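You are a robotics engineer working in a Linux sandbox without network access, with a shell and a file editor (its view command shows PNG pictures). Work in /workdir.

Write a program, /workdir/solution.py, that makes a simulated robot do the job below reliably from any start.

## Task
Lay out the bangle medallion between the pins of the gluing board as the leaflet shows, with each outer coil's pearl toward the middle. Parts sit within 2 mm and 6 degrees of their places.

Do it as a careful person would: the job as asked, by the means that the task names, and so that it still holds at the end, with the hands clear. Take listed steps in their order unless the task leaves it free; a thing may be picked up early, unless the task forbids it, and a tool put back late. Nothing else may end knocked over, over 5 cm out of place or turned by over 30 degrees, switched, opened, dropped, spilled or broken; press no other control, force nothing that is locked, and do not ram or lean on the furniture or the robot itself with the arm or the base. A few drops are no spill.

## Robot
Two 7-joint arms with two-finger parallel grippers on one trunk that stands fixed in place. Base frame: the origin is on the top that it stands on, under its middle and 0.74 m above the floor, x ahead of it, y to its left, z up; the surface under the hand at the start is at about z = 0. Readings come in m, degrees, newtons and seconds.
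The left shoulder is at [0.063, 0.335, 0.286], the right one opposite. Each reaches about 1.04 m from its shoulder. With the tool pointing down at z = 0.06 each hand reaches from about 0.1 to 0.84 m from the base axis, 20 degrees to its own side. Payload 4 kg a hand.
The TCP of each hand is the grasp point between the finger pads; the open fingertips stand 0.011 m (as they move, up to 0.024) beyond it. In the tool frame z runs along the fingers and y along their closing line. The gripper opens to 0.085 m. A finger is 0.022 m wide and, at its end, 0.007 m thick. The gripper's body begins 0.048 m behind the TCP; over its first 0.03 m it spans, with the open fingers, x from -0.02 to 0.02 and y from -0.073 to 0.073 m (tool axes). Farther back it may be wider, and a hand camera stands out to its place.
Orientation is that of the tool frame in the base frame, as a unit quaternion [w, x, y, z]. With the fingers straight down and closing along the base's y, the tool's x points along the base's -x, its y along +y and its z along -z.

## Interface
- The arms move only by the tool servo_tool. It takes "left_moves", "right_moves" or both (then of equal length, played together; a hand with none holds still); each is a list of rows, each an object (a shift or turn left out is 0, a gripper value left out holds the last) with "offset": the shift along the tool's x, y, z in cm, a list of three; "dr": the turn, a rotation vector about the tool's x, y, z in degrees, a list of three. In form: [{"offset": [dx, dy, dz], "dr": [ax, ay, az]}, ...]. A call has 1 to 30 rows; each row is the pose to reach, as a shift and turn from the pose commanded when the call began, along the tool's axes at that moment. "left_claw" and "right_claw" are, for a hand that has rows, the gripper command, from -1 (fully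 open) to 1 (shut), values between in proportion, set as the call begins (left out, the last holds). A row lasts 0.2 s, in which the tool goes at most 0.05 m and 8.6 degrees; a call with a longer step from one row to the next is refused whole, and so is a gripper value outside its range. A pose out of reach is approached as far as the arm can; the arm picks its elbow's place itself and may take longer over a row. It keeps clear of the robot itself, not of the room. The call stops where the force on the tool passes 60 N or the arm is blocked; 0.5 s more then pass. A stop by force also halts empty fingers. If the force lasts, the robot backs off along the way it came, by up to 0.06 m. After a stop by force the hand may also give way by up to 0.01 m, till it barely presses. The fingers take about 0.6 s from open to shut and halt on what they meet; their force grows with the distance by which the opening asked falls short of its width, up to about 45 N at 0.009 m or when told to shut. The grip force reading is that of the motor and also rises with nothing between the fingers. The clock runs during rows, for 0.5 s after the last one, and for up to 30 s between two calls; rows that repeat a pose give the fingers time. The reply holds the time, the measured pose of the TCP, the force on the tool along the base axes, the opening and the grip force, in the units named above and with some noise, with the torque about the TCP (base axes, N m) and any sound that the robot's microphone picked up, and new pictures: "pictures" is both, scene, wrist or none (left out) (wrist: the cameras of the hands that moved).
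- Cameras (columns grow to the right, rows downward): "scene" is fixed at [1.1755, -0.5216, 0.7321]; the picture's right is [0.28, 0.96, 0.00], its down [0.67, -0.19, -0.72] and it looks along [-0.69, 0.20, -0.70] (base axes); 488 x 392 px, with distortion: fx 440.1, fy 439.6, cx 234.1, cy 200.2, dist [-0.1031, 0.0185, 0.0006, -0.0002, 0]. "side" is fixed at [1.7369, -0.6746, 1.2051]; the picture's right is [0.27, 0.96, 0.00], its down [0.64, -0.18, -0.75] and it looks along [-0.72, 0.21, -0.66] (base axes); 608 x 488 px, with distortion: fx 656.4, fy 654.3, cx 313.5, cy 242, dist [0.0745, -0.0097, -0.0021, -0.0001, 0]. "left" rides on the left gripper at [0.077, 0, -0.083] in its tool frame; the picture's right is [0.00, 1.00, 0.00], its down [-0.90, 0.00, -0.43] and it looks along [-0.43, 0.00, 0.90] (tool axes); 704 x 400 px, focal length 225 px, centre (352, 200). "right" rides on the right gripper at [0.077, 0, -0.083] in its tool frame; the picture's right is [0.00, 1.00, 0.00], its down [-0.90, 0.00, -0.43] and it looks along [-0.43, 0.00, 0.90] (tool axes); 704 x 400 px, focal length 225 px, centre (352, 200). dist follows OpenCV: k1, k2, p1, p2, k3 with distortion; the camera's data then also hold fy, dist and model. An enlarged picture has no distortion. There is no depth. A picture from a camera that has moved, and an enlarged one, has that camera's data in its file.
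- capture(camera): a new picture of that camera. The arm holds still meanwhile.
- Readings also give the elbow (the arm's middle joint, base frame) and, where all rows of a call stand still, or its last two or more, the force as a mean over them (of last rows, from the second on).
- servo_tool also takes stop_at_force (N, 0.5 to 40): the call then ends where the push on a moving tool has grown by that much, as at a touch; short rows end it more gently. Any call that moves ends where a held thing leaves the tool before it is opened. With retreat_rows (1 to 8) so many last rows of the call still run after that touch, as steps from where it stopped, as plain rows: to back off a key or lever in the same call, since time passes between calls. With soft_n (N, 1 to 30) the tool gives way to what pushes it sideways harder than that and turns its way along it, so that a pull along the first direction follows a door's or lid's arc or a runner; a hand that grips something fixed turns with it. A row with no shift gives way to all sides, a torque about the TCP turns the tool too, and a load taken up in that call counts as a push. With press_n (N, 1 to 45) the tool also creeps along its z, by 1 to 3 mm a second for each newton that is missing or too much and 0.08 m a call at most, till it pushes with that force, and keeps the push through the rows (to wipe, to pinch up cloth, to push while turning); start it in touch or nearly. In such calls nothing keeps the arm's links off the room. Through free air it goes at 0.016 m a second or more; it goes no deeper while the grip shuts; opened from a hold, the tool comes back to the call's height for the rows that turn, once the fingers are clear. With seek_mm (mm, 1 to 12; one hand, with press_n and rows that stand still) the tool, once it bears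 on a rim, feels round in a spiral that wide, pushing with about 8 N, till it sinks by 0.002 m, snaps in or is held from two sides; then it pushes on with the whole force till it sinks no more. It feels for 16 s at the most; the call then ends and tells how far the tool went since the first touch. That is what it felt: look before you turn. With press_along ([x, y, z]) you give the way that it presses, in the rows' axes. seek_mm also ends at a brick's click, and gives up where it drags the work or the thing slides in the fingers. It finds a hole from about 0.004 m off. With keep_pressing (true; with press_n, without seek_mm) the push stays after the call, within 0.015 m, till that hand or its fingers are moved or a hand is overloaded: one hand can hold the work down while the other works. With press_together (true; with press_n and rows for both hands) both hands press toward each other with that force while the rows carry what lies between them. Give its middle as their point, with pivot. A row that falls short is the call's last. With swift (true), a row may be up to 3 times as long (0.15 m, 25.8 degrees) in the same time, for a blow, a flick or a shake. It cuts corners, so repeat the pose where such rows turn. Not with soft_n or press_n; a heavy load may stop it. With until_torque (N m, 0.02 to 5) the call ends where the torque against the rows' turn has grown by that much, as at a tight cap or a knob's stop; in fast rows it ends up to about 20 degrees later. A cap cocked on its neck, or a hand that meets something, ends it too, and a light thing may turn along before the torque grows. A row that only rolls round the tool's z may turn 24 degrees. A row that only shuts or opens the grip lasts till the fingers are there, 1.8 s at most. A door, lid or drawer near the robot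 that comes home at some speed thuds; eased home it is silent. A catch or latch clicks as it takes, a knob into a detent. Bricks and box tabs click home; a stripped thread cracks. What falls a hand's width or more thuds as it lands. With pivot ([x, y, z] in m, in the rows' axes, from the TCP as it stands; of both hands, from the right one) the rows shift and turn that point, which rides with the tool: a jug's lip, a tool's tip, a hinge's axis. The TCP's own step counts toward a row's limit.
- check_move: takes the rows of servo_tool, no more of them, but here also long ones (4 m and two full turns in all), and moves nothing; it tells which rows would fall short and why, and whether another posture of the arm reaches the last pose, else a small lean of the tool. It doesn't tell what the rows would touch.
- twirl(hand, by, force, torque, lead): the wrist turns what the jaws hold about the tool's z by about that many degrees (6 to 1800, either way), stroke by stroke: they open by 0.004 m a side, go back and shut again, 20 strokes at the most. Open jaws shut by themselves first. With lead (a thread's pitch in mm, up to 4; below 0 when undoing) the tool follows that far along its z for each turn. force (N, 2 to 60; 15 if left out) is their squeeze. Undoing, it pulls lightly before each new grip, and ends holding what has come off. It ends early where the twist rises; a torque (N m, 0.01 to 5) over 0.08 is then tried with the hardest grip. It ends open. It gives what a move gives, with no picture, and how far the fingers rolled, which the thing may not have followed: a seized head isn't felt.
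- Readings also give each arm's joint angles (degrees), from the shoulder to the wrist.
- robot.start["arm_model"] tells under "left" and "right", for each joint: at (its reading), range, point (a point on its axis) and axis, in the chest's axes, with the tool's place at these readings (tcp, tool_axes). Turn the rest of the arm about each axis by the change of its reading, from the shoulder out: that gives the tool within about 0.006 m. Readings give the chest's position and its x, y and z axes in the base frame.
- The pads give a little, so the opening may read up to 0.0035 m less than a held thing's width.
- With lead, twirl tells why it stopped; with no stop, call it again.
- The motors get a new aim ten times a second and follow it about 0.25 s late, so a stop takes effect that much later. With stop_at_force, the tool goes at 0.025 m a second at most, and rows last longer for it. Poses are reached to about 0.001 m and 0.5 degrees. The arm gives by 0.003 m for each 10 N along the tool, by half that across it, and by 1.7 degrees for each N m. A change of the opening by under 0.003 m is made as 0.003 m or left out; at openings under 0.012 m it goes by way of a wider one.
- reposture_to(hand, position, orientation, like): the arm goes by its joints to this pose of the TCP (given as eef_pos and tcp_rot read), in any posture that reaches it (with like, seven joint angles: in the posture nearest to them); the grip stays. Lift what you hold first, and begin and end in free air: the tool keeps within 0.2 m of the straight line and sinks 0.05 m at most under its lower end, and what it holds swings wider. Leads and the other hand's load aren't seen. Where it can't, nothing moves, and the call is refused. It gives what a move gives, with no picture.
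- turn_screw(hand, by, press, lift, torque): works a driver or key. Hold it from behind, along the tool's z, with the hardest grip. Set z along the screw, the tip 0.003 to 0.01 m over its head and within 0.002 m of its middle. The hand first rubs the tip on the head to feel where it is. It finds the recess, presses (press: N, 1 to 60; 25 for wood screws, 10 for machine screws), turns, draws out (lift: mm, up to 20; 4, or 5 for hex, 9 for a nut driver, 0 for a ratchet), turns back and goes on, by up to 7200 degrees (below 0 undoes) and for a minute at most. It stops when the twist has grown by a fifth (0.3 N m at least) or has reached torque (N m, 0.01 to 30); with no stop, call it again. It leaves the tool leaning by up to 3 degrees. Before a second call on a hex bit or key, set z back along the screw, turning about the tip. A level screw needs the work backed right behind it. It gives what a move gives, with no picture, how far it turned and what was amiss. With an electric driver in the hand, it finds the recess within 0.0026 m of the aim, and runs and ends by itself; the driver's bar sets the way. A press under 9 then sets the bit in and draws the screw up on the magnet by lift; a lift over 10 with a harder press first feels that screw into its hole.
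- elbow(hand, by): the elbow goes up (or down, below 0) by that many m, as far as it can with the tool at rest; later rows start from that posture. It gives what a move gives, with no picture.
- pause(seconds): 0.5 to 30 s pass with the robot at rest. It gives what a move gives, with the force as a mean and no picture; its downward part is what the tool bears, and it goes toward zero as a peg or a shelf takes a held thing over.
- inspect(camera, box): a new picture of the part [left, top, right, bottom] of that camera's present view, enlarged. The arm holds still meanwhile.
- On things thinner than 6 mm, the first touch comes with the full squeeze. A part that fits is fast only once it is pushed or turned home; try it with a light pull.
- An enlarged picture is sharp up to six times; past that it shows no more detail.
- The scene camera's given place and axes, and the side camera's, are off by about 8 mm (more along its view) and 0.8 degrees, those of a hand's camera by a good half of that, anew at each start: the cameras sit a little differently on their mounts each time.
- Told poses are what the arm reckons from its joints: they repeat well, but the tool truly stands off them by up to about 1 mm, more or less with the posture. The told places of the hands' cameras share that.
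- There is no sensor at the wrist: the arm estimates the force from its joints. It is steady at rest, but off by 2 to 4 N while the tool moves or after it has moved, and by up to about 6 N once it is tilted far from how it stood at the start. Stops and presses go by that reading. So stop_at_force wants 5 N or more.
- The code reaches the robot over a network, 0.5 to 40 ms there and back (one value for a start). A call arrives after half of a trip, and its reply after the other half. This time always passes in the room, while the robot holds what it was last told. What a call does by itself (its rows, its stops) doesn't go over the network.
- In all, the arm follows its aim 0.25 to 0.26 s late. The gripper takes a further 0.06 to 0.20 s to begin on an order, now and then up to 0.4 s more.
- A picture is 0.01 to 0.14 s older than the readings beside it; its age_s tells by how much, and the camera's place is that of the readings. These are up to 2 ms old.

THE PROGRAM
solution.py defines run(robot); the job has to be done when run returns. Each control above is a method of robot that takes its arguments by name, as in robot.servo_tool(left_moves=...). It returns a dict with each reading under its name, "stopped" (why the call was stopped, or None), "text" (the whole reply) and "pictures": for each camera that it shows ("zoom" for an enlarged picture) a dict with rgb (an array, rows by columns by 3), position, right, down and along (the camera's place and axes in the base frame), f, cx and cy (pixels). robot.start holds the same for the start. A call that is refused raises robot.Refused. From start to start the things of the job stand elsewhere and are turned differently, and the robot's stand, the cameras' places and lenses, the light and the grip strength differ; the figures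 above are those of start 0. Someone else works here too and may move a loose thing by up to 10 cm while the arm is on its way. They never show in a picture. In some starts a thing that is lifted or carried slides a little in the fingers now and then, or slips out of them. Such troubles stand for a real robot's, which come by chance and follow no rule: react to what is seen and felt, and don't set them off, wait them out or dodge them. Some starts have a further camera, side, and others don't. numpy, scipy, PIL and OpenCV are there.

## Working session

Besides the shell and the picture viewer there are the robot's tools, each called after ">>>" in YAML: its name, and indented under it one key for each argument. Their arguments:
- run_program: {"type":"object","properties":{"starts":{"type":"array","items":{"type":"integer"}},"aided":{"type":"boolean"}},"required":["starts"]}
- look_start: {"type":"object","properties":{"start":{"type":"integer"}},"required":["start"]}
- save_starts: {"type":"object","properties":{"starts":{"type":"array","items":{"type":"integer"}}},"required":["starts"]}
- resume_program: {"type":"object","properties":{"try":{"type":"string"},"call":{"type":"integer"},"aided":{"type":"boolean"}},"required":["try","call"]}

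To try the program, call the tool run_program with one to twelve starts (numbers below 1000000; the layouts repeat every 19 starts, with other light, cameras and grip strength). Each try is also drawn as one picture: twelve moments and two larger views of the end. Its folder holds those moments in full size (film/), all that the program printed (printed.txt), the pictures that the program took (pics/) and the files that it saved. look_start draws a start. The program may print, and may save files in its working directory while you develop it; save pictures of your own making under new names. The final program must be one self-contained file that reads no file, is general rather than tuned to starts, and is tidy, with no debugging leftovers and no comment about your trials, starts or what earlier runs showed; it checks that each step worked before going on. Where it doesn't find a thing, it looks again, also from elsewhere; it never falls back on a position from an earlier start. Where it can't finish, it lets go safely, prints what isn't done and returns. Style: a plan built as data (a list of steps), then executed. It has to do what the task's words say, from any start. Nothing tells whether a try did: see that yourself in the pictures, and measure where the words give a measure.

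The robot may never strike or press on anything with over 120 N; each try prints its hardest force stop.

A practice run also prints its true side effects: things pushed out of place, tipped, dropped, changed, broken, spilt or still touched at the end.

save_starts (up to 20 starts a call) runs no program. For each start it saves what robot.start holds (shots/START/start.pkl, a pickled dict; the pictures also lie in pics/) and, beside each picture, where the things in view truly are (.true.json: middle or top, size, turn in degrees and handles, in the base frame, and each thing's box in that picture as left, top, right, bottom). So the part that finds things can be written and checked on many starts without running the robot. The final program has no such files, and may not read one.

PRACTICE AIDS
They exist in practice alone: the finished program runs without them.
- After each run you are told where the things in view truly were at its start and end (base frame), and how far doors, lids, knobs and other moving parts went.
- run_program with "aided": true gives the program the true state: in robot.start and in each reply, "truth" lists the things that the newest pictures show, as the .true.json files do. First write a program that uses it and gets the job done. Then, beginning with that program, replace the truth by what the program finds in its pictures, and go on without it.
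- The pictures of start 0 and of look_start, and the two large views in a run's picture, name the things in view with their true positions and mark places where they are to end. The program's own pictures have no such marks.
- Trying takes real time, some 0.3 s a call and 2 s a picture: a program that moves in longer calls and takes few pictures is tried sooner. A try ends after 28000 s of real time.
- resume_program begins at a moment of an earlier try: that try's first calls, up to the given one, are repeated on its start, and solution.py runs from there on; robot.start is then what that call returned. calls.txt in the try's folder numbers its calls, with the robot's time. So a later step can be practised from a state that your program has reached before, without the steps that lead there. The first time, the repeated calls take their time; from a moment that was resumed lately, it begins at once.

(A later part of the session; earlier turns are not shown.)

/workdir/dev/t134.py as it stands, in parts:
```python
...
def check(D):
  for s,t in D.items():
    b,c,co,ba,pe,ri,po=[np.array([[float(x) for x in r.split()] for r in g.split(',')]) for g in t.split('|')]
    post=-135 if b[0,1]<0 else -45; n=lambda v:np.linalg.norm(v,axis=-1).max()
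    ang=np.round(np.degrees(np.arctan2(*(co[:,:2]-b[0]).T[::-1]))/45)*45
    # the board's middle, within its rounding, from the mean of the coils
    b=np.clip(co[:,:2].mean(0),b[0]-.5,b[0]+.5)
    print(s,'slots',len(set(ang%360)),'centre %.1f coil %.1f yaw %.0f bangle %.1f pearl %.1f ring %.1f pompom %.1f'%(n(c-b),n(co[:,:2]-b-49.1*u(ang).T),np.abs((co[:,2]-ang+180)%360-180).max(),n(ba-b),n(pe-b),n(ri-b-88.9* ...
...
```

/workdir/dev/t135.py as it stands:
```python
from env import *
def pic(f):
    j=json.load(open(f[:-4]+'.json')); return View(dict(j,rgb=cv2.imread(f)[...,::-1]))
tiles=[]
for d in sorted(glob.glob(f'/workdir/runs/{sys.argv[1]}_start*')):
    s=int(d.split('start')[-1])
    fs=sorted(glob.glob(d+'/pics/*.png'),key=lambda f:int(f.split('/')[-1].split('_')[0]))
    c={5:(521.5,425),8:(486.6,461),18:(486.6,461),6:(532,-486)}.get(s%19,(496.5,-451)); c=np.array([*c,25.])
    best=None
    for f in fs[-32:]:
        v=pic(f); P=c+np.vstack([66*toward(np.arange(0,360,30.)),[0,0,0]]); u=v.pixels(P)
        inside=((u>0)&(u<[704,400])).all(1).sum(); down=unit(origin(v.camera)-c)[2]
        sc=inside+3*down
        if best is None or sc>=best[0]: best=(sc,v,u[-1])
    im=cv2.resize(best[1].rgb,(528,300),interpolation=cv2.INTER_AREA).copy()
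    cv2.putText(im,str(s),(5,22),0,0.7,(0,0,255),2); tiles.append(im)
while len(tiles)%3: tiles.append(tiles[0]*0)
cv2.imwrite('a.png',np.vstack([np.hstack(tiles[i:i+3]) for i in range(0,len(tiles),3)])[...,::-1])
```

View /workdir/dev/a.png

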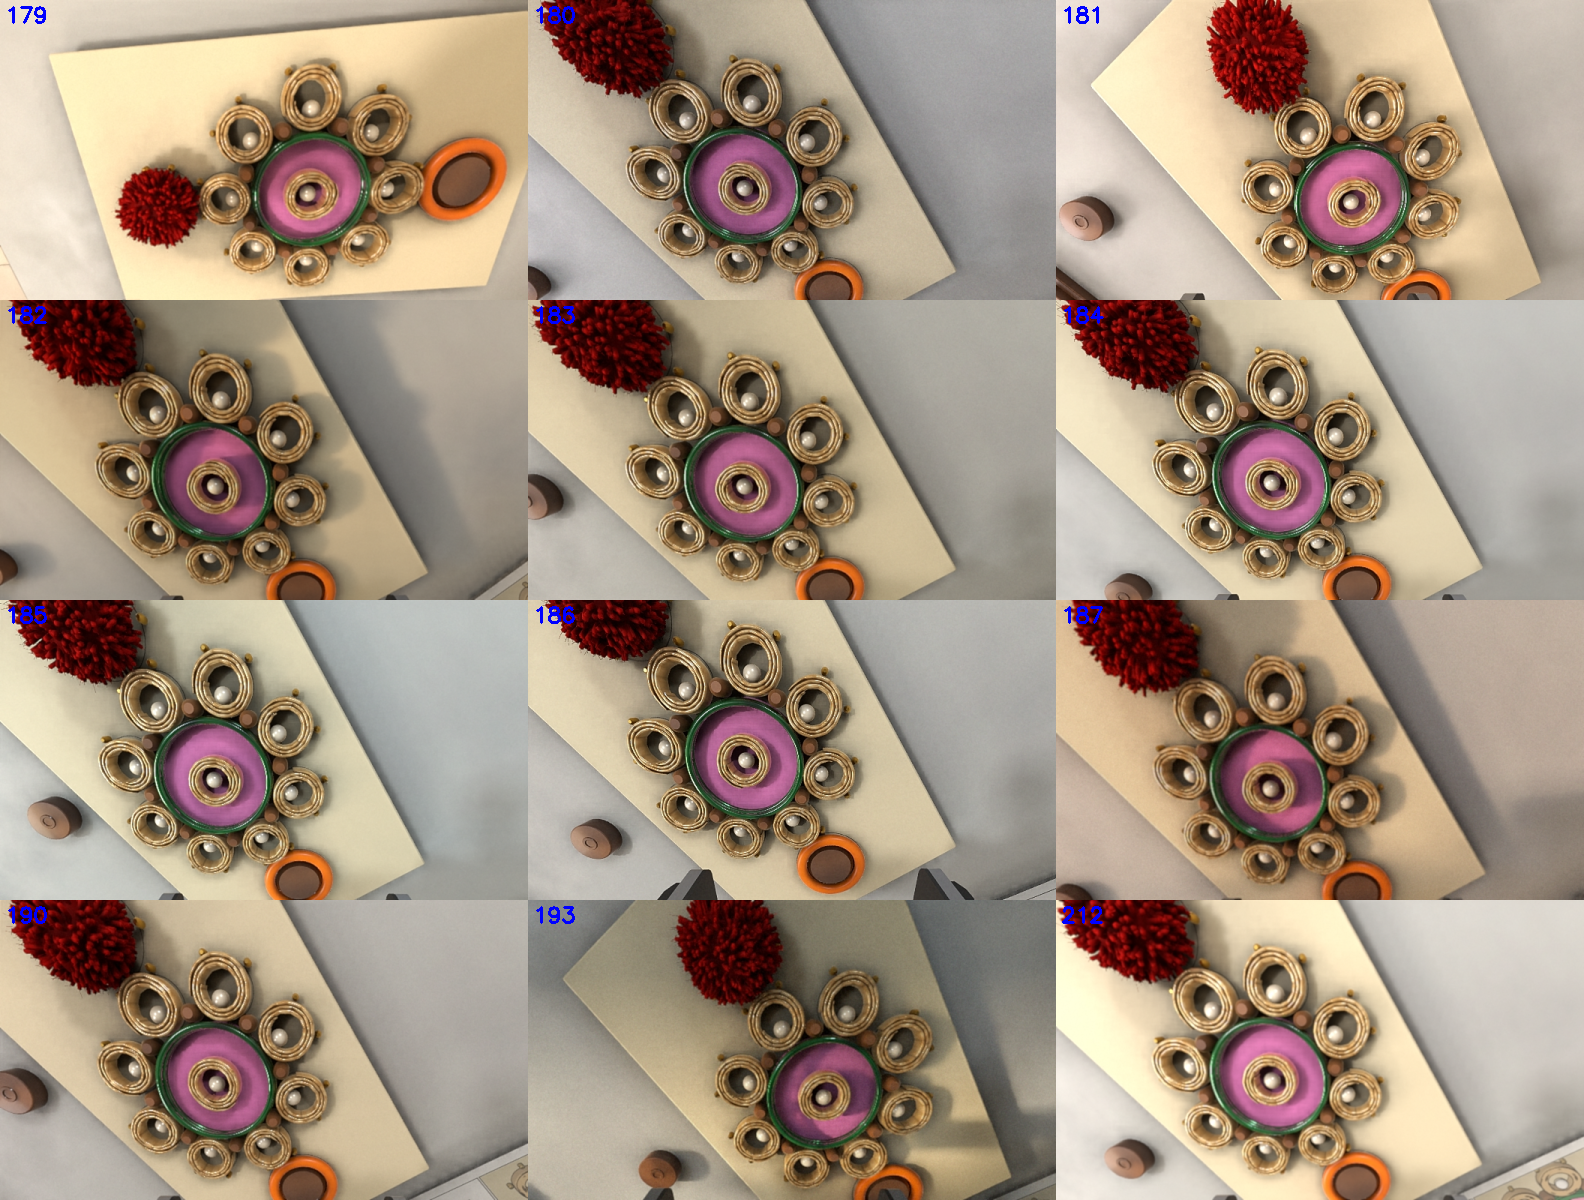

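>>> run_program:
  starts: [191,192,194,196,197,208,214,245,123456,500003,777777,999983]

```text
start 191: the program ran to its end; ended at 670 s after 631 calls; force stops 0; side effects: none; picture: runs/076_start191/film.png
truly, at the start (base frame, m): pink centre piece middle [0.471, -0.198, 0.006], turned -44.0 degrees; pearl coil middle [0.626, -0.338, 0.005], turned -53.0 degrees; pearl coil middle [0.658, -0.469, 0.005], turned 154.0 degrees; pearl coil middle [0.626, -0.522, 0.005], turned -130.0 degrees; pearl coil middle [0.735, -0.457, 0.005], turned -51.0 degrees; pearl coil middle [0.564, -0.565, 0.005], turned 78.0 degrees; pearl coil middle [0.624, -0.606, 0.005], turned -108.0 degrees; pearl coil middle [0.517, -0.627, 0.005], turned 147.0 degrees; pearl coil middle [0.682, -0.566, 0.005], turned 64.0 degrees; thin bangle middle [0.347, -0.234, 0.018], turned 138.0 degrees; thin bangle middle [0.281, -0.306, 0.018], turned 138.0 degrees; thin bangle middle [0.215, -0.379, 0.018], turned 138.0 degrees; loose pearl middle [0.468, -0.291, 0.017], turned 144.0 degrees; hanging ring middle [0.387, -0.317, 0.004], turned 105.0 degrees; tight pompom middle [0.304, -0.405, 0.017], turned -93.0 degrees; gluing board middle [0.496, -0.451, 0.016], turned 135.0 degrees
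truly, at the end (base frame, m): pink centre piece middle [0.497, -0.451, 0.024], turned -76.0 degrees; pearl coil middle [0.531, -0.417, 0.023], turned 46.0 degrees; pearl coil middle [0.546, -0.451, 0.023], turned 0.0 degrees; pearl coil middle [0.531, -0.486, 0.023], turned -46.0 degrees; pearl coil middle [0.447, -0.451, 0.023], turned -179.0 degrees; pearl coil middle [0.462, -0.486, 0.023], turned -136.0 degrees; pearl coil middle [0.497, -0.402, 0.023], turned 89.0 degrees; pearl coil middle [0.496, -0.5, 0.023], turned -91.0 degrees; pearl coil middle [0.462, -0.416, 0.023], turned 132.0 degrees; thin bangle middle [0.495, -0.451, 0.024], turned 100.0 degrees; thin bangle middle [0.497, -0.452, 0.021], turned 123.0 degrees; thin bangle middle [0.496, -0.451, 0.027], turned 138.0 degrees; loose pearl middle [0.496, -0.451, 0.024], turned 122.0 degrees; hanging ring middle [0.433, -0.514, 0.022], turned 75.0 degrees; tight pompom middle [0.557, -0.391, 0.035], turned -77.0 degrees; gluing board middle [0.496, -0.451, 0.016], turned 135.0 degrees
centre piece: the arm stopped short (stopped in row 11 (right hand): the held thing left the tool; the commanded pose is now the measured one).
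coil 1: the fingers closed on nothing.
coil 5: it doesn't lie on its seat yet.
bangle 1: it doesn't lie on its seat yet.
The medallion is laid out.

start 192: the program ran to its end; ended at 622 s after 549 calls; force stops 0; side effects: none; picture: runs/076_start192/film.png
truly, at the start (base frame, m): pink centre piece middle [0.563, -0.248, 0.006], turned -111.0 degrees; pearl coil middle [0.675, -0.386, 0.005], turned -74.0 degrees; pearl coil middle [0.7, -0.515, 0.005], turned 136.0 degrees; pearl coil middle [0.656, -0.462, 0.005], turned -155.0 degrees; pearl coil middle [0.687, -0.573, 0.005], turned -49.0 degrees; pearl coil middle [0.589, -0.551, 0.005], turned 69.0 degrees; pearl coil middle [0.637, -0.639, 0.005], turned -81.0 degrees; pearl coil middle [0.488, -0.639, 0.005], turned 132.0 degrees; pearl coil middle [0.53, -0.664, 0.005], turned 39.0 degrees; thin bangle middle [0.37, -0.241, 0.018], turned 133.0 degrees; thin bangle middle [0.299, -0.308, 0.018], turned 133.0 degrees; thin bangle middle [0.227, -0.375, 0.018], turned 133.0 degrees; loose pearl middle [0.475, -0.284, 0.017], turned 138.0 degrees; hanging ring middle [0.401, -0.363, 0.004], turned 168.0 degrees; tight pompom middle [0.314, -0.538, 0.017], turned 159.0 degrees; gluing board middle [0.497, -0.451, 0.016], turned 135.0 degrees
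truly, at the end (base frame, m): pink centre piece middle [0.497, -0.451, 0.024], turned -127.0 degrees; pearl coil middle [0.546, -0.451, 0.023], turned 0.0 degrees; pearl coil middle [0.531, -0.416, 0.023], turned 44.0 degrees; pearl coil middle [0.531, -0.486, 0.023], turned -46.0 degrees; pearl coil middle [0.497, -0.402, 0.023], turned 90.0 degrees; pearl coil middle [0.497, -0.5, 0.023], turned -88.0 degrees; pearl coil middle [0.449, -0.451, 0.024], turned 178.0 degrees; pearl coil middle [0.462, -0.486, 0.023], turned -137.0 degrees; pearl coil middle [0.462, -0.415, 0.023], turned 134.0 degrees; thin bangle middle [0.498, -0.45, 0.024], turned 103.0 degrees; thin bangle middle [0.498, -0.45, 0.021], turned 103.0 degrees; thin bangle middle [0.497, -0.45, 0.027], turned 102.0 degrees; loose pearl middle [0.497, -0.452, 0.024], turned 115.0 degrees; hanging ring middle [0.434, -0.514, 0.022], turned 145.0 degrees; tight pompom middle [0.558, -0.39, 0.035], turned -169.0 degrees; gluing board middle [0.497, -0.451, 0.016], turned 135.0 degrees
coil 1: it is no longer where it was.
bangle 3: it doesn't lie on its seat yet.
The medallion is laid out.

start 194: the program ran to its end; ended at 641 s after 618 calls; force stops 0; side effects: none; picture: runs/076_start194/film.png
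truly, at the start (base frame, m): pink centre piece middle [0.493, -0.253, 0.006], turned -163.0 degrees; pearl coil middle [0.659, -0.469, 0.005], turned -72.0 degrees; pearl coil middle [0.737, -0.492, 0.005], turned 161.0 degrees; pearl coil middle [0.629, -0.515, 0.005], turned -152.0 degrees; pearl coil middle [0.694, -0.565, 0.005], turned -23.0 degrees; pearl coil middle [0.548, -0.567, 0.005], turned 67.0 degrees; pearl coil middle [0.607, -0.606, 0.005], turned -108.0 degrees; pearl coil middle [0.492, -0.629, 0.005], turned 36.0 degrees; pearl coil middle [0.642, -0.668, 0.005], turned 57.0 degrees; thin bangle middle [0.389, -0.163, 0.018], turned 135.0 degrees; thin bangle middle [0.32, -0.232, 0.018], turned 135.0 degrees; thin bangle middle [0.251, -0.302, 0.018], turned 135.0 degrees; loose pearl middle [0.403, -0.307, 0.017], turned 128.0 degrees; hanging ring middle [0.346, -0.383, 0.004], turned -23.0 degrees; tight pompom middle [0.251, -0.431, 0.017], turned 74.0 degrees; medallion leaflet middle [0.27, -0.652, 0.133], turned 135.0 degrees
truly, at the end (base frame, m): pink centre piece middle [0.497, -0.451, 0.024], turned 175.0 degrees; pearl coil middle [0.545, -0.451, 0.023], turned 0.0 degrees; pearl coil middle [0.462, -0.416, 0.023], turned 135.0 degrees; pearl coil middle [0.531, -0.486, 0.023], turned -42.0 degrees; pearl coil middle [0.496, -0.402, 0.023], turned 88.0 degrees; pearl coil middle [0.462, -0.486, 0.023], turned -136.0 degrees; pearl coil middle [0.531, -0.416, 0.023], turned 46.0 degrees; pearl coil middle [0.497, -0.5, 0.023], turned -91.0 degrees; pearl coil middle [0.447, -0.451, 0.023], turned -180.0 degrees; thin bangle middle [0.496, -0.452, 0.027], turned 90.0 degrees; thin bangle middle [0.496, -0.45, 0.021], turned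 100.0 degrees; thin bangle middle [0.496, -0.452, 0.024], turned 105.0 degrees; loose pearl middle [0.496, -0.451, 0.024], turned 105.0 degrees; hanging ring middle [0.434, -0.513, 0.022], turned -38.0 degrees; tight pompom middle [0.556, -0.39, 0.035], turned 84.0 degrees; gluing board middle [0.497, -0.451, 0.016], turned 135.0 degrees
bangle 2: it doesn't lie on its seat yet.
bangle 3: it doesn't lie on its seat yet.
The medallion is laid out.

start 196: the program ran to its end; ended at 591 s after 572 calls; force stops 0; side effects: none; picture: runs/076_start196/film.png
truly, at the start (base frame, m): pink centre piece middle [0.438, -0.384, 0.006], turned 126.0 degrees; pearl coil middle [0.708, -0.509, 0.005], turned -61.0 degrees; pearl coil middle [0.798, -0.505, 0.005], turned -178.0 degrees; pearl coil middle [0.66, -0.56, 0.005], turned -130.0 degrees; pearl coil middle [0.723, -0.575, 0.005], turned -53.0 degrees; pearl coil middle [0.607, -0.605, 0.005], turned 103.0 degrees; pearl coil middle [0.652, -0.655, 0.005], turned -117.0 degrees; pearl coil middle [0.449, -0.65, 0.005], turned 157.0 degrees; pearl coil middle [0.667, -0.713, 0.005], turned 32.0 degrees; thin bangle middle [0.404, -0.232, 0.018], turned 141.0 degrees; thin bangle middle [0.342, -0.308, 0.018], turned 141.0 degrees; thin bangle middle [0.28, -0.384, 0.018], turned 141.0 degrees; loose pearl middle [0.64, -0.359, 0.017], turned 114.0 degrees; hanging ring middle [0.309, -0.479, 0.004], turned -16.0 degrees; tight pompom middle [0.517, -0.689, 0.017], turned 109.0 degrees; gluing board middle [0.532, -0.486, 0.016], turned 135.0 degrees
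truly, at the end (base frame, m): pink centre piece middle [0.532, -0.486, 0.024], turned 119.0 degrees; pearl coil middle [0.566, -0.521, 0.023], turned -42.0 degrees; pearl coil middle [0.498, -0.452, 0.023], turned 136.0 degrees; pearl coil middle [0.532, -0.536, 0.023], turned -89.0 degrees; pearl coil middle [0.581, -0.486, 0.023], turned -1.0 degrees; pearl coil middle [0.497, -0.521, 0.023], turned -137.0 degrees; pearl coil middle [0.566, -0.452, 0.023], turned 45.0 degrees; pearl coil middle [0.532, -0.437, 0.023], turned 90.0 degrees; pearl coil middle [0.483, -0.486, 0.023], turned -180.0 degrees; thin bangle middle [0.533, -0.487, 0.027], turned 103.0 degrees; thin bangle middle [0.532, -0.486, 0.021], turned 118.0 degrees; thin bangle middle [0.532, -0.486, 0.024], turned -167.0 degrees; loose pearl middle [0.532, -0.486, 0.024], turned 95.0 degrees; hanging ring middle [0.469, -0.549, 0.022], turned 29.0 degrees; tight pompom middle [0.593, -0.426, 0.035], turned 147.0 degrees; gluing board middle [0.532, -0.486, 0.016], turned 135.0 degrees
pearl: it doesn't lie on its seat yet.
pompom: it doesn't lie on its seat yet.
The medallion is laid out.

start 197: the program ran to its end; ended at 620 s after 563 calls; force stops 0; side effects: none; picture: runs/076_start197/film.png
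truly, at the start (base frame, m): pink centre piece middle [0.459, -0.291, 0.006], turned 149.0 degrees; pearl coil middle [0.667, -0.444, 0.005], turned -54.0 degrees; pearl coil middle [0.718, -0.42, 0.005], turned -177.0 degrees; pearl coil middle [0.635, -0.511, 0.005], turned -137.0 degrees; pearl coil middle [0.728, -0.494, 0.005], turned -45.0 degrees; pearl coil middle [0.568, -0.549, 0.005], turned 61.0 degrees; pearl coil middle [0.687, -0.597, 0.005], turned -105.0 degrees; pearl coil middle [0.496, -0.652, 0.005], turned 157.0 degrees; pearl coil middle [0.525, -0.601, 0.005], turned 18.0 degrees; thin bangle middle [0.393, -0.192, 0.018], turned 130.0 degrees; thin bangle middle [0.318, -0.255, 0.018], turned 130.0 degrees; thin bangle middle [0.243, -0.317, 0.018], turned 130.0 degrees; loose pearl middle [0.366, -0.381, 0.017], turned 134.0 degrees; hanging ring middle [0.629, -0.321, 0.004], turned -93.0 degrees; tight pompom middle [0.294, -0.406, 0.017], turned -44.0 degrees; medallion leaflet middle [0.264, -0.672, 0.133], turned 123.0 degrees
truly, at the end (base frame, m): pink centre piece middle [0.497, -0.451, 0.024], turned 126.0 degrees; pearl coil middle [0.546, -0.451, 0.023], turned 3.0 degrees; pearl coil middle [0.531, -0.416, 0.023], turned 42.0 degrees; pearl coil middle [0.531, -0.486, 0.023], turned -45.0 degrees; pearl coil middle [0.497, -0.402, 0.023], turned 90.0 degrees; pearl coil middle [0.462, -0.486, 0.023], turned -136.0 degrees; pearl coil middle [0.447, -0.451, 0.023], turned 180.0 degrees; pearl coil middle [0.462, -0.416, 0.023], turned 135.0 degrees; pearl coil middle [0.496, -0.5, 0.023], turned -90.0 degrees; thin bangle middle [0.496, -0.452, 0.024], turned 95.0 degrees; thin bangle middle [0.496, -0.451, 0.021],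 turned 99.0 degrees; thin bangle middle [0.497, -0.451, 0.027], turned 115.0 degrees; loose pearl middle [0.497, -0.452, 0.024], turned 126.0 degrees; hanging ring middle [0.434, -0.514, 0.022], turned -130.0 degrees; tight pompom middle [0.557, -0.391, 0.035], turned -15.0 degrees; gluing board middle [0.497, -0.451, 0.016], turned 135.0 degrees
coil 4: it doesn't lie on its seat yet.
coil 6: it doesn't lie on its seat yet.
bangle 2: it doesn't lie on its seat yet.
The medallion is laid out.

start 208: the program ran to its end; ended at 611 s after 563 calls; force stops 0; side effects: none; picture: runs/076_start208/film.png
truly, at the start (base frame, m): pink centre piece middle [0.306, 0.448, 0.006], turned -119.0 degrees; pearl coil middle [0.404, 0.622, 0.005], turned 23.0 degrees; pearl coil middle [0.532, 0.678, 0.005], turned -133.0 degrees; pearl coil middle [0.536, 0.587, 0.005], turned -40.0 degrees; pearl coil middle [0.601, 0.669, 0.005], turned 47.0 degrees; pearl coil middle [0.501, 0.627, 0.005], turned -165.0 degrees; pearl coil middle [0.6, 0.557, 0.005], turned -16.0 degrees; pearl coil middle [0.668, 0.484, 0.005], turned -135.0 degrees; pearl coil middle [0.672, 0.566, 0.005], turned 97.0 degrees; thin bangle middle [0.237, 0.339, 0.018], turned -134.0 degrees; thin bangle middle [0.307, 0.271, 0.018], turned -134.0 degrees; thin bangle middle [0.377, 0.202, 0.018], turned -134.0 degrees; loose pearl middle [0.323, 0.351, 0.017], turned -162.0 degrees; hanging ring middle [0.39, 0.379, 0.004], turned -51.0 degrees; tight pompom middle [0.461, 0.247, 0.017], turned -20.0 degrees; gluing board middle [0.486, 0.461, 0.016], turned -135.0 degrees
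truly, at the end (base frame, m): pink centre piece middle [0.487, 0.461, 0.024], turned -127.0 degrees; pearl coil middle [0.487, 0.51, 0.023], turned 92.0 degrees; pearl coil middle [0.452, 0.496, 0.023], turned 134.0 degrees; pearl coil middle [0.536, 0.461, 0.023], turned 4.0 degrees; pearl coil middle [0.486, 0.412, 0.023], turned -88.0 degrees; pearl coil middle [0.521, 0.496, 0.023], turned 47.0 degrees; pearl coil middle [0.521, 0.427, 0.023], turned -44.0 degrees; pearl coil middle [0.437, 0.461, 0.023], turned -177.0 degrees; pearl coil middle [0.452, 0.427, 0.023], turned -137.0 degrees; thin bangle middle [0.487, 0.461, 0.024], turned -113.0 degrees; thin bangle middle [0.487, 0.462, 0.021], turned -110.0 degrees; thin bangle middle [0.486, 0.461, 0.027], turned -96.0 degrees; loose pearl middle [0.486, 0.461, 0.024], turned -147.0 degrees; hanging ring middle [0.549, 0.399, 0.022], turned -28.0 degrees; tight pompom middle [0.425, 0.521, 0.035], turned 17.0 degrees; gluing board middle [0.486, 0.461, 0.016], turned -135.0 degrees
coil 2: it doesn't lie on its seat yet.
coil 4: the fingers closed on nothing.
coil 6: it doesn't lie on its seat yet.
bangle 1: it doesn't lie on its seat yet.
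The medallion is laid out.

start 214: the program ran to its end; ended at 620 s after 580 calls; force stops 0; side effects: none; picture: runs/076_start214/film.png
truly, at the start (base frame, m): pink centre piece middle [0.302, 0.409, 0.006], turned -66.0 degrees; pearl coil middle [0.509, 0.624, 0.005], turned 48.0 degrees; pearl coil middle [0.589, 0.66, 0.005], turned -70.0 degrees; pearl coil middle [0.537, 0.574, 0.005], turned -34.0 degrees; pearl coil middle [0.622, 0.613, 0.005], turned 44.0 degrees; pearl coil middle [0.605, 0.519, 0.005], turned 162.0 degrees; pearl coil middle [0.744, 0.447, 0.005], turned -34.0 degrees; pearl coil middle [0.663, 0.323, 0.005], turned -156.0 degrees; pearl coil middle [0.709, 0.505, 0.005], turned 130.0 degrees; thin bangle middle [0.287, 0.283, 0.018], turned -132.0 degrees; thin bangle middle [0.359, 0.217, 0.018], turned -132.0 degrees; thin bangle middle [0.431, 0.151, 0.018], turned -132.0 degrees; loose pearl middle [0.432, 0.317, 0.017], turned -129.0 degrees; hanging ring middle [0.439, 0.595, 0.004], turned -53.0 degrees; tight pompom middle [0.537, 0.211, 0.017], turned -80.0 degrees; gluing board middle [0.522, 0.426, 0.016], turned -135.0 degrees
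truly, at the end (base frame, m): pink centre piece middle [0.521, 0.425, 0.024], turned -71.0 degrees; pearl coil middle [0.522, 0.475, 0.023], turned 91.0 degrees; pearl coil middle [0.522, 0.376, 0.023], turned -90.0 degrees; pearl coil middle [0.557, 0.46, 0.023], turned 47.0 degrees; pearl coil middle [0.487, 0.46, 0.023], turned 136.0 degrees; pearl coil middle [0.571, 0.426, 0.023], turned 0.0 degrees; pearl coil middle [0.487, 0.391, 0.023], turned -137.0 degrees; pearl coil middle [0.556, 0.391, 0.023], turned -50.0 degrees; pearl coil middle [0.473, 0.425, 0.023], turned 179.0 degrees; thin bangle middle [0.523, 0.426, 0.024], turned -101.0 degrees; thin bangle middle [0.522, 0.424, 0.021], turned -103.0 degrees; thin bangle middle [0.522, 0.426, 0.027], turned -93.0 degrees; loose pearl middle [0.522, 0.425, 0.024], turned -114.0 degrees; hanging ring middle [0.585, 0.363, 0.022], turned -83.0 degrees; tight pompom middle [0.461, 0.487, 0.035], turned -41.0 degrees; gluing board middle [0.522, 0.426, 0.016], turned -135.0 degrees
bangle 1: it doesn't lie on its seat yet.
bangle 2: it doesn't lie on its seat yet.
bangle 3: it doesn't lie on its seat yet.
The medallion is laid out.

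start 245: the program ran to its end; ended at 657 s after 603 calls; force stops 0; side effects: none; picture: runs/076_start245/film.png
truly, at the start (base frame, m): pink centre piece middle [0.574, -0.249, 0.006], turned -141.0 degrees; pearl coil middle [0.695, -0.411, 0.005], turned -20.0 degrees; pearl coil middle [0.749, -0.526, 0.005], turned 146.0 degrees; pearl coil middle [0.621, -0.532, 0.005], turned -139.0 degrees; pearl coil middle [0.687, -0.514, 0.005], turned -20.0 degrees; pearl coil middle [0.561, -0.56, 0.005], turned 70.0 degrees; pearl coil middle [0.506, -0.665, 0.005], turned -100.0 degrees; pearl coil middle [0.525, -0.597, 0.005], turned 147.0 degrees; pearl coil middle [0.648, -0.58, 0.005], turned 46.0 degrees; thin bangle middle [0.417, -0.195, 0.018], turned 134.0 degrees; thin bangle middle [0.346, -0.262, 0.018], turned 134.0 degrees; thin bangle middle [0.275, -0.33, 0.018], turned 134.0 degrees; loose pearl middle [0.445, -0.253, 0.017], turned 44.0 degrees; hanging ring middle [0.332, -0.167, 0.004], turned -58.0 degrees; tight pompom middle [0.313, -0.426, 0.017], turned 123.0 degrees; gluing board middle [0.497, -0.451, 0.016], turned 135.0 degrees
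truly, at the end (base frame, m): pink centre piece middle [0.497, -0.451, 0.024], turned -163.0 degrees; pearl coil middle [0.546, -0.451, 0.023], turned 2.0 degrees; pearl coil middle [0.448, -0.451, 0.023], turned -179.0 degrees; pearl coil middle [0.531, -0.486, 0.023], turned -46.0 degrees; pearl coil middle [0.497, -0.402, 0.023], turned 89.0 degrees; pearl coil middle [0.462, -0.485, 0.023], turned -137.0 degrees; pearl coil middle [0.462, -0.416, 0.023], turned 135.0 degrees; pearl coil middle [0.496, -0.5, 0.023], turned -91.0 degrees; pearl coil middle [0.532, -0.416, 0.023], turned 47.0 degrees; thin bangle middle [0.497, -0.451, 0.027], turned 94.0 degrees; thin bangle middle [0.497, -0.451, 0.021], turned 104.0 degrees; thin bangle middle [0.496, -0.45, 0.024], turned 110.0 degrees; loose pearl middle [0.496, -0.451, 0.024], turned 21.0 degrees; hanging ring middle [0.434, -0.513, 0.022], turned -119.0 degrees; tight pompom middle [0.557, -0.39, 0.035], turned 138.0 degrees; gluing board middle [0.497, -0.451, 0.016], turned 135.0 degrees
coil 4: it is no longer where it was.
bangle 1: it doesn't lie on its seat yet.
bangle 2: it doesn't lie on its seat yet.
The medallion is laid out.

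start 123456: the program ran to its end; ended at 764 s after 727 calls; force stops 0; side effects: none; picture: runs/076_start123456/film.png
truly, at the start (base frame, m): pink centre piece middle [0.438, -0.264, 0.006], turned -53.0 degrees; pearl coil middle [0.701, -0.418, 0.005], turned -41.0 degrees; pearl coil middle [0.757, -0.529, 0.005], turned 163.0 degrees; pearl coil middle [0.67, -0.485, 0.005], turned -152.0 degrees; pearl coil middle [0.626, -0.516, 0.005], turned -37.0 degrees; pearl coil middle [0.562, -0.559, 0.005], turned 61.0 degrees; pearl coil middle [0.67, -0.581, 0.005], turned -88.0 degrees; pearl coil middle [0.614, -0.618, 0.005], turned 123.0 degrees; pearl coil middle [0.525, -0.664, 0.005], turned 21.0 degrees; thin bangle middle [0.375, -0.196, 0.018], turned 133.0 degrees; thin bangle middle [0.303, -0.263, 0.018], turned 133.0 degrees; thin bangle middle [0.232, -0.33, 0.018], turned 133.0 degrees; loose pearl middle [0.387, -0.344, 0.017], turned 141.0 degrees; hanging ring middle [0.611, -0.302, 0.004], turned 98.0 degrees; tight pompom middle [0.268, -0.422, 0.017], turned 110.0 degrees; gluing board middle [0.497, -0.451, 0.016], turned 135.0 degrees
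truly, at the end (base frame, m): pink centre piece middle [0.495, -0.451, 0.024], turned -75.0 degrees; pearl coil middle [0.544, -0.45, 0.023], turned 3.0 degrees; pearl coil middle [0.445, -0.451, 0.023], turned -180.0 degrees; pearl coil middle [0.531, -0.485, 0.023], turned -44.0 degrees; pearl coil middle [0.495, -0.5, 0.023], turned -88.0 degrees; pearl coil middle [0.46, -0.485, 0.023], turned -138.0 degrees; pearl coil middle [0.53, -0.415, 0.023], turned 47.0 degrees; pearl coil middle [0.495, -0.401, 0.023], turned 88.0 degrees; pearl coil middle [0.46, -0.415, 0.023], turned 136.0 degrees; thin bangle middle [0.494, -0.451, 0.024], turned 96.0 degrees; thin bangle middle [0.495, -0.451, 0.021], turned 101.0 degrees; thin bangle middle [0.496, -0.451, 0.027], turned 110.0 degrees; loose pearl middle [0.495, -0.45, 0.024], turned 119.0 degrees; hanging ring middle [0.433, -0.513, 0.022], turned 115.0 degrees; tight pompom middle [0.555, -0.39, 0.035], turned 126.0 degrees; gluing board middle [0.495, -0.45, 0.016], turned 135.0 degrees
coil 2: it doesn't lie on its seat yet.
coil 3: it doesn't lie on its seat yet.
coil 4: it doesn't go down between the pins.
coil 5: it doesn't lie on its seat yet.
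coil 7: it doesn't lie on its seat yet.
bangle 1: it can't be set down as it is held.
bangle 2: it doesn't lie on its seat yet.
pearl: it doesn't lie on its seat yet.
The medallion is laid out.

start 500003: the program ran to its end; ended at 532 s after 509 calls; force stops 0; side effects: none; picture: runs/076_start500003/film.png
truly, at the start (base frame, m): pink centre piece middle [0.306, 0.448, 0.006], turned -119.0 degrees; pearl coil middle [0.404, 0.621, 0.005], turned 23.0 degrees; pearl coil middle [0.532, 0.678, 0.005], turned -133.0 degrees; pearl coil middle [0.536, 0.587, 0.005], turned -40.0 degrees; pearl coil middle [0.601, 0.669, 0.005], turned 47.0 degrees; pearl coil middle [0.501, 0.627, 0.005], turned -165.0 degrees; pearl coil middle [0.6, 0.557, 0.005], turned -16.0 degrees; pearl coil middle [0.668, 0.484, 0.005], turned -135.0 degrees; pearl coil middle [0.672, 0.566, 0.005], turned 97.0 degrees; thin bangle middle [0.237, 0.339, 0.018], turned -134.0 degrees; thin bangle middle [0.307, 0.271, 0.018], turned -134.0 degrees; thin bangle middle [0.377, 0.202, 0.018], turned -134.0 degrees; loose pearl middle [0.323, 0.351, 0.017], turned -162.0 degrees; hanging ring middle [0.39, 0.379, 0.004], turned -51.0 degrees; tight pompom middle [0.461, 0.247, 0.017], turned -20.0 degrees; gluing board middle [0.487, 0.461, 0.016], turned -135.0 degrees
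truly, at the end (base frame, m): pink centre piece middle [0.487, 0.461, 0.024], turned -131.0 degrees; pearl coil middle [0.487, 0.51, 0.023], turned 91.0 degrees; pearl coil middle [0.452, 0.495, 0.023], turned 134.0 degrees; pearl coil middle [0.536, 0.461, 0.023], turned 2.0 degrees; pearl coil middle [0.486, 0.412, 0.023], turned -89.0 degrees; pearl coil middle [0.522, 0.496, 0.023], turned 47.0 degrees; pearl coil middle [0.522, 0.426, 0.023], turned -43.0 degrees; pearl coil middle [0.438, 0.461, 0.023], turned 180.0 degrees; pearl coil middle [0.452, 0.427, 0.023], turned -136.0 degrees; thin bangle middle [0.486, 0.461, 0.024], turned -113.0 degrees; thin bangle middle [0.487, 0.461, 0.021], turned -91.0 degrees; thin bangle middle [0.486, 0.461, 0.027], turned -98.0 degrees; loose pearl middle [0.486, 0.462, 0.024], turned -148.0 degrees; hanging ring middle [0.55, 0.398, 0.022], turned -45.0 degrees; tight pompom middle [0.426, 0.522, 0.035], turned 18.0 degrees; gluing board middle [0.487, 0.461, 0.016], turned -135.0 degrees
bangle 1: it doesn't lie on its seat yet.
The medallion is laid out.

start 777777: the program ran to its end; ended at 619 s after 556 calls; force stops 0; side effects: none; picture: runs/076_start777777/film.png
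truly, at the start (base frame, m): pink centre piece middle [0.517, -0.244, 0.006], turned 138.0 degrees; pearl coil middle [0.686, -0.434, 0.005], turned -24.0 degrees; pearl coil middle [0.731, -0.476, 0.005], turned 153.0 degrees; pearl coil middle [0.605, -0.515, 0.005], turned -144.0 degrees; pearl coil middle [0.699, -0.522, 0.005], turned 1.0 degrees; pearl coil middle [0.559, -0.551, 0.005], turned 72.0 degrees; pearl coil middle [0.615, -0.609, 0.005], turned -106.0 degrees; pearl coil middle [0.45, -0.641, 0.005], turned 172.0 degrees; pearl coil middle [0.561, -0.703, 0.005], turned 141.0 degrees; thin bangle middle [0.395, -0.183, 0.018], turned 132.0 degrees; thin bangle middle [0.323, -0.249, 0.018], turned 132.0 degrees; thin bangle middle [0.25, -0.315, 0.018], turned 132.0 degrees; loose pearl middle [0.46, -0.31, 0.017], turned 111.0 degrees; hanging ring middle [0.384, -0.328, 0.004], turned 38.0 degrees; tight pompom middle [0.335, -0.531, 0.017], turned 115.0 degrees; medallion leaflet middle [0.319, -0.728, 0.133], turned 137.0 degrees
truly, at the end (base frame, m): pink centre piece middle [0.497, -0.451, 0.024], turned 115.0 degrees; pearl coil middle [0.546, -0.45, 0.023], turned -1.0 degrees; pearl coil middle [0.497, -0.402, 0.023], turned 89.0 degrees; pearl coil middle [0.497, -0.5, 0.023], turned -91.0 degrees; pearl coil middle [0.531, -0.416, 0.023], turned 43.0 degrees; pearl coil middle [0.462, -0.486, 0.023], turned -136.0 degrees; pearl coil middle [0.531, -0.486, 0.023], turned -47.0 degrees; pearl coil middle [0.462, -0.416, 0.023], turned 135.0 degrees; pearl coil middle [0.448, -0.451, 0.023], turned -180.0 degrees; thin bangle middle [0.497, -0.45, 0.027], turned 95.0 degrees; thin bangle middle [0.497, -0.451, 0.021], turned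 104.0 degrees; thin bangle middle [0.497, -0.45, 0.024], turned 110.0 degrees; loose pearl middle [0.496, -0.452, 0.024], turned 96.0 degrees; hanging ring middle [0.434, -0.514, 0.022], turned 8.0 degrees; tight pompom middle [0.556, -0.389, 0.035], turned 153.0 degrees; gluing board middle [0.497, -0.451, 0.016], turned 135.0 degrees
coil 3: the fingers closed on nothing.
bangle 3: it doesn't lie on its seat yet.
The medallion is laid out.

start 999983: the program ran to its end; ended at 632 s after 634 calls; force stops 0; side effects: none; picture: runs/076_start999983/film.png
truly, at the start (base frame, m): pink centre piece middle [0.438, -0.264, 0.006], turned -53.0 degrees; pearl coil middle [0.701, -0.418, 0.005], turned -41.0 degrees; pearl coil middle [0.757, -0.529, 0.005], turned 163.0 degrees; pearl coil middle [0.67, -0.485, 0.005], turned -152.0 degrees; pearl coil middle [0.626, -0.516, 0.005], turned -37.0 degrees; pearl coil middle [0.562, -0.559, 0.005], turned 61.0 degrees; pearl coil middle [0.67, -0.581, 0.005], turned -88.0 degrees; pearl coil middle [0.614, -0.618, 0.005], turned 123.0 degrees; pearl coil middle [0.525, -0.664, 0.005], turned 21.0 degrees; thin bangle middle [0.375, -0.196, 0.018], turned 133.0 degrees; thin bangle middle [0.303, -0.263, 0.018], turned 133.0 degrees; thin bangle middle [0.232, -0.33, 0.018], turned 133.0 degrees; loose pearl middle [0.387, -0.344, 0.017], turned 141.0 degrees; hanging ring middle [0.611, -0.302, 0.004], turned 98.0 degrees; tight pompom middle [0.268, -0.422, 0.017], turned 110.0 degrees; medallion leaflet middle [0.22, -0.64, 0.133], turned 131.0 degrees
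truly, at the end (base frame, m): pink centre piece middle [0.496, -0.451, 0.024], turned -76.0 degrees; pearl coil middle [0.546, -0.451, 0.023], turned 0.0 degrees; pearl coil middle [0.447, -0.451, 0.023], turned -180.0 degrees; pearl coil middle [0.531, -0.486, 0.023], turned -46.0 degrees; pearl coil middle [0.496, -0.5, 0.023], turned -88.0 degrees; pearl coil middle [0.462, -0.486, 0.023], turned -137.0 degrees; pearl coil middle [0.532, -0.417, 0.023], turned 45.0 degrees; pearl coil middle [0.496, -0.402, 0.023], turned 89.0 degrees; pearl coil middle [0.462, -0.416, 0.023], turned 135.0 degrees; thin bangle middle [0.498, -0.452, 0.024], turned 95.0 degrees; thin bangle middle [0.496, -0.452, 0.021], turned 101.0 degrees; thin bangle middle [0.498, -0.451, 0.027], turned 100.0 degrees; loose pearl middle [0.497, -0.451, 0.024], turned 126.0 degrees; hanging ring middle [0.434, -0.514, 0.022], turned 69.0 degrees; tight pompom middle [0.557, -0.39, 0.035], turned 126.0 degrees; gluing board middle [0.497, -0.451, 0.016], turned 135.0 degrees
coil 5: it doesn't lie on its seat yet.
coil 6: it doesn't lie on its seat yet.
bangle 1: it doesn't lie on its seat yet.
bangle 3: it doesn't lie on its seat yet.
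The medallion is laid out.
```

```bash
cd /workdir/dev; cat > t156.py <<'E'
from t134 import check
D={191:"496 -451|497 -451|531 -417 46,546 -451 0,531 -486 -46,447 -451 -179,462 -486 -136,497 -402 89,496 -500 -91,462 -416 132|495 -451,497 -452,496 -451|496 -451|433 -514|557 -391",
192:"497 -451|497 -451|546 -451 0,531 -416 44,531 -486 -46,497 -402 90,497 -500 -88,449 -451 178,462 -486 -137,462 -415 134|498 -450,498 -450,497 -450|497 -452|434 -514|558 -390",
194:"497 -451|497 -451|545 -451 0,462 -416 135,531 -486 -42,496 -402 88,462 -486 -136,531 -416 46,497 -500 -91,447 -451 -180|496 -452,496 -450,496 -452|496 -451|434 -513|556 -390",
196:"532 -486|532 -486|566 -521 -42,498 -452 136,532 -536 -89,581 -486 -1,497 -521 -137,566 -452 45,532 -437 90,483 -486 -180|533 -487,532 -486,532 -486|532 -486|469 -549|593 -426",
197:"497 -451|497 -451|546 -451 3,531 -416 42,531 -486 -45,497 -402 90,462 -486 -136,447 -451 180,462 -416 135,496 -500 -90|496 -452,496 -451,497 -451|497 -452|434 -514|557 -391",
208:"486 461|487 461|487 510 92,452 496 134,536 461 4,486 412 -88,521 496 47,521 427 -44,437 461 -177,452 427 -137|487 461,487 462,486 461|486 461|549 399|425 521",
214:"522 426|521 425|522 475 91,522 376 -90,557 460 47,487 460 136,571 426 0,487 391 -137,556 391 -50,473 425 179|523 426,522 424,522 426|522 425|585 363|461 487",
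245:"497 -451|497 -451|546 -451 2,448 -451 -179,531 -486 -46,497 -402 89,462 -485 -137,462 -416 135,496 -500 -91,532 -416 47|497 -451,497 -451,496 -450|496 -451|434 -513|557 -390",
123456:"495 -450|495 -451|544 -450 3,445 -451 -180,531 -485 -44,495 -500 -88,460 -485 -138,530 -415 47,495 -401 88,460 -415 136|494 -451,495 -451,496 -451|495 -450|433 -513|555 -390",
500003:"487 461|487 461|487 510 91,452 495 134,536 461 2,486 412 -89,522 496 47,522 426 -43,438 461 180,452 427 -136|486 461,487 461,486 461|486 462|550 398|426 522",
777777:"497 -451|497 -451|546 -450 -1,497 -402 89,497 -500 -91,531 -416 43,462 -486 -136,531 -486 -47,462 -416 135,448 -451 -180|497 -450,497 -451,497 -450|496 -452|434 -514|556 -389",
999983:"497 -451|496 -451|546 -451 0,447 -451 -180,531 -486 -46,496 -500 -88,462 -486 -137,532 -417 45,496 -402 89,462 -416 135|498 -452,496 -452,498 -451|497 -451|434 -514|557 -390"}
if __name__=='__main__': check(D)
E
python t156.py; python t135.py 076; python - <<'E'
import cv2
im=cv2.imread('/workdir/dev/a.png'); cv2.imwrite('/workdir/dev/a.png',cv2.resize(im,None,fx=0.8,fy=0.8,interpolation=cv2.INTER_AREA))
E
cd /workdir; cmp solution.py dev/final_v8.py && cmp solution.py runs/076_start191/solution.py && cmp solution.py runs/075_start193/solution.py && echo same
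grep -nE "open\(|pickle|truth|imwrite|imread|np\.save|np\.load|TODO|debug" solution.py; sed -n 1,19p solution.py
```

```text
191 slots 8 centre 0.5 coil 0.6 yaw 3 bangle 1.5 pearl 0.5 ring 0.6 pompom 0.4
192 slots 8 centre 0.2 coil 1.2 yaw 2 bangle 1.4 pearl 1.1 ring 0.3 pompom 0.7
194 slots 8 centre 0.5 coil 0.6 yaw 3 bangle 1.1 pearl 0.5 ring 0.9 pompom 1.1
196 slots 8 centre 0.4 coil 0.9 yaw 3 bangle 1.3 pearl 0.4 ring 0.2 pompom 0.6
197 slots 8 centre 0.5 coil 0.5 yaw 3 bangle 1.1 pearl 1.1 ring 0.4 pompom 0.5
208 slots 8 centre 0.6 coil 0.6 yaw 4 bangle 0.9 pearl 0.6 ring 0.7 pompom 1.2
214 slots 8 centre 1.0 coil 0.6 yaw 5 bangle 1.5 pearl 0.5 ring 0.4 pompom 1.0
245 slots 8 centre 0.3 coil 0.8 yaw 2 bangle 1.2 pearl 0.8 ring 0.7 pompom 0.4
123456 slots 8 centre 0.8 coil 1.3 yaw 3 bangle 1.2 pearl 0.2 ring 0.9 pompom 0.6
500003 slots 8 centre 0.1 coil 0.9 yaw 2 bangle 0.9 pearl 1.3 ring 0.3 pompom 0.6
777777 slots 8 centre 0.3 coil 0.9 yaw 2 bangle 0.9 pearl 1.4 ring 0.3 pompom 1.9
999983 slots 8 centre 0.5 coil 1.0 yaw 2 bangle 1.7 pearl 0.5 ring 0.4 pompom 0.6
same
"""Lay out the bangle medallion between the pins of the gluing board.

Lengths are in mm and angles in degrees. Poses are 4 x 4 matrices in the base frame.
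One arm does the job, guided by the camera on its hand: it finds the board, calibrates
the camera on it, surveys the table and then works through PLAN, part by part.
"""
from dataclasses import dataclass, replace
from itertools import islice

import cv2
import numpy as np
from scipy import ndimage, optimize
from scipy.spatial.transform import Rotation


class Setback(Exception):
    """An attempt went wrong in a way that another attempt may put right."""
```

View /workdir/dev/a.png

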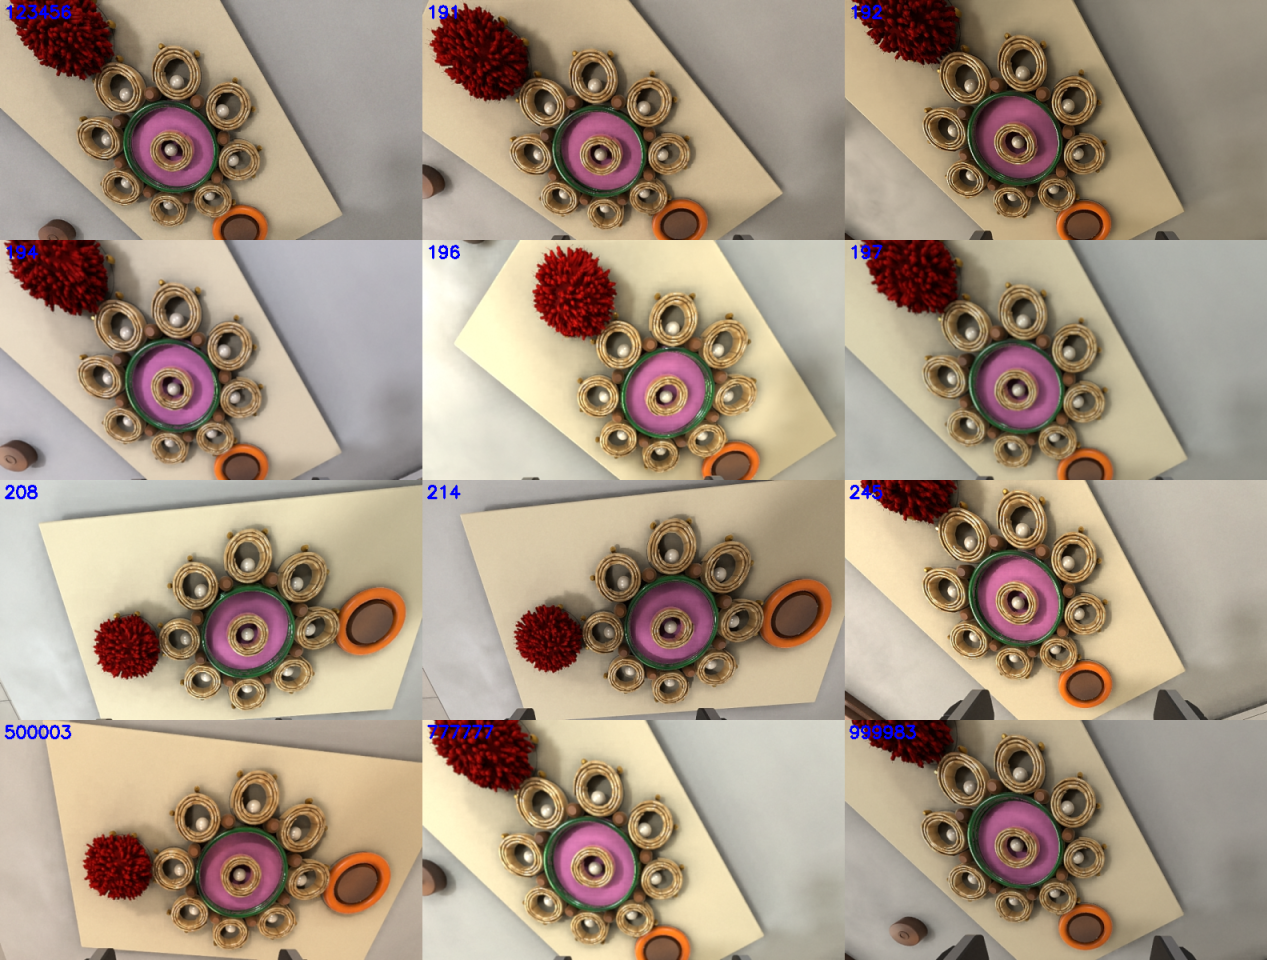

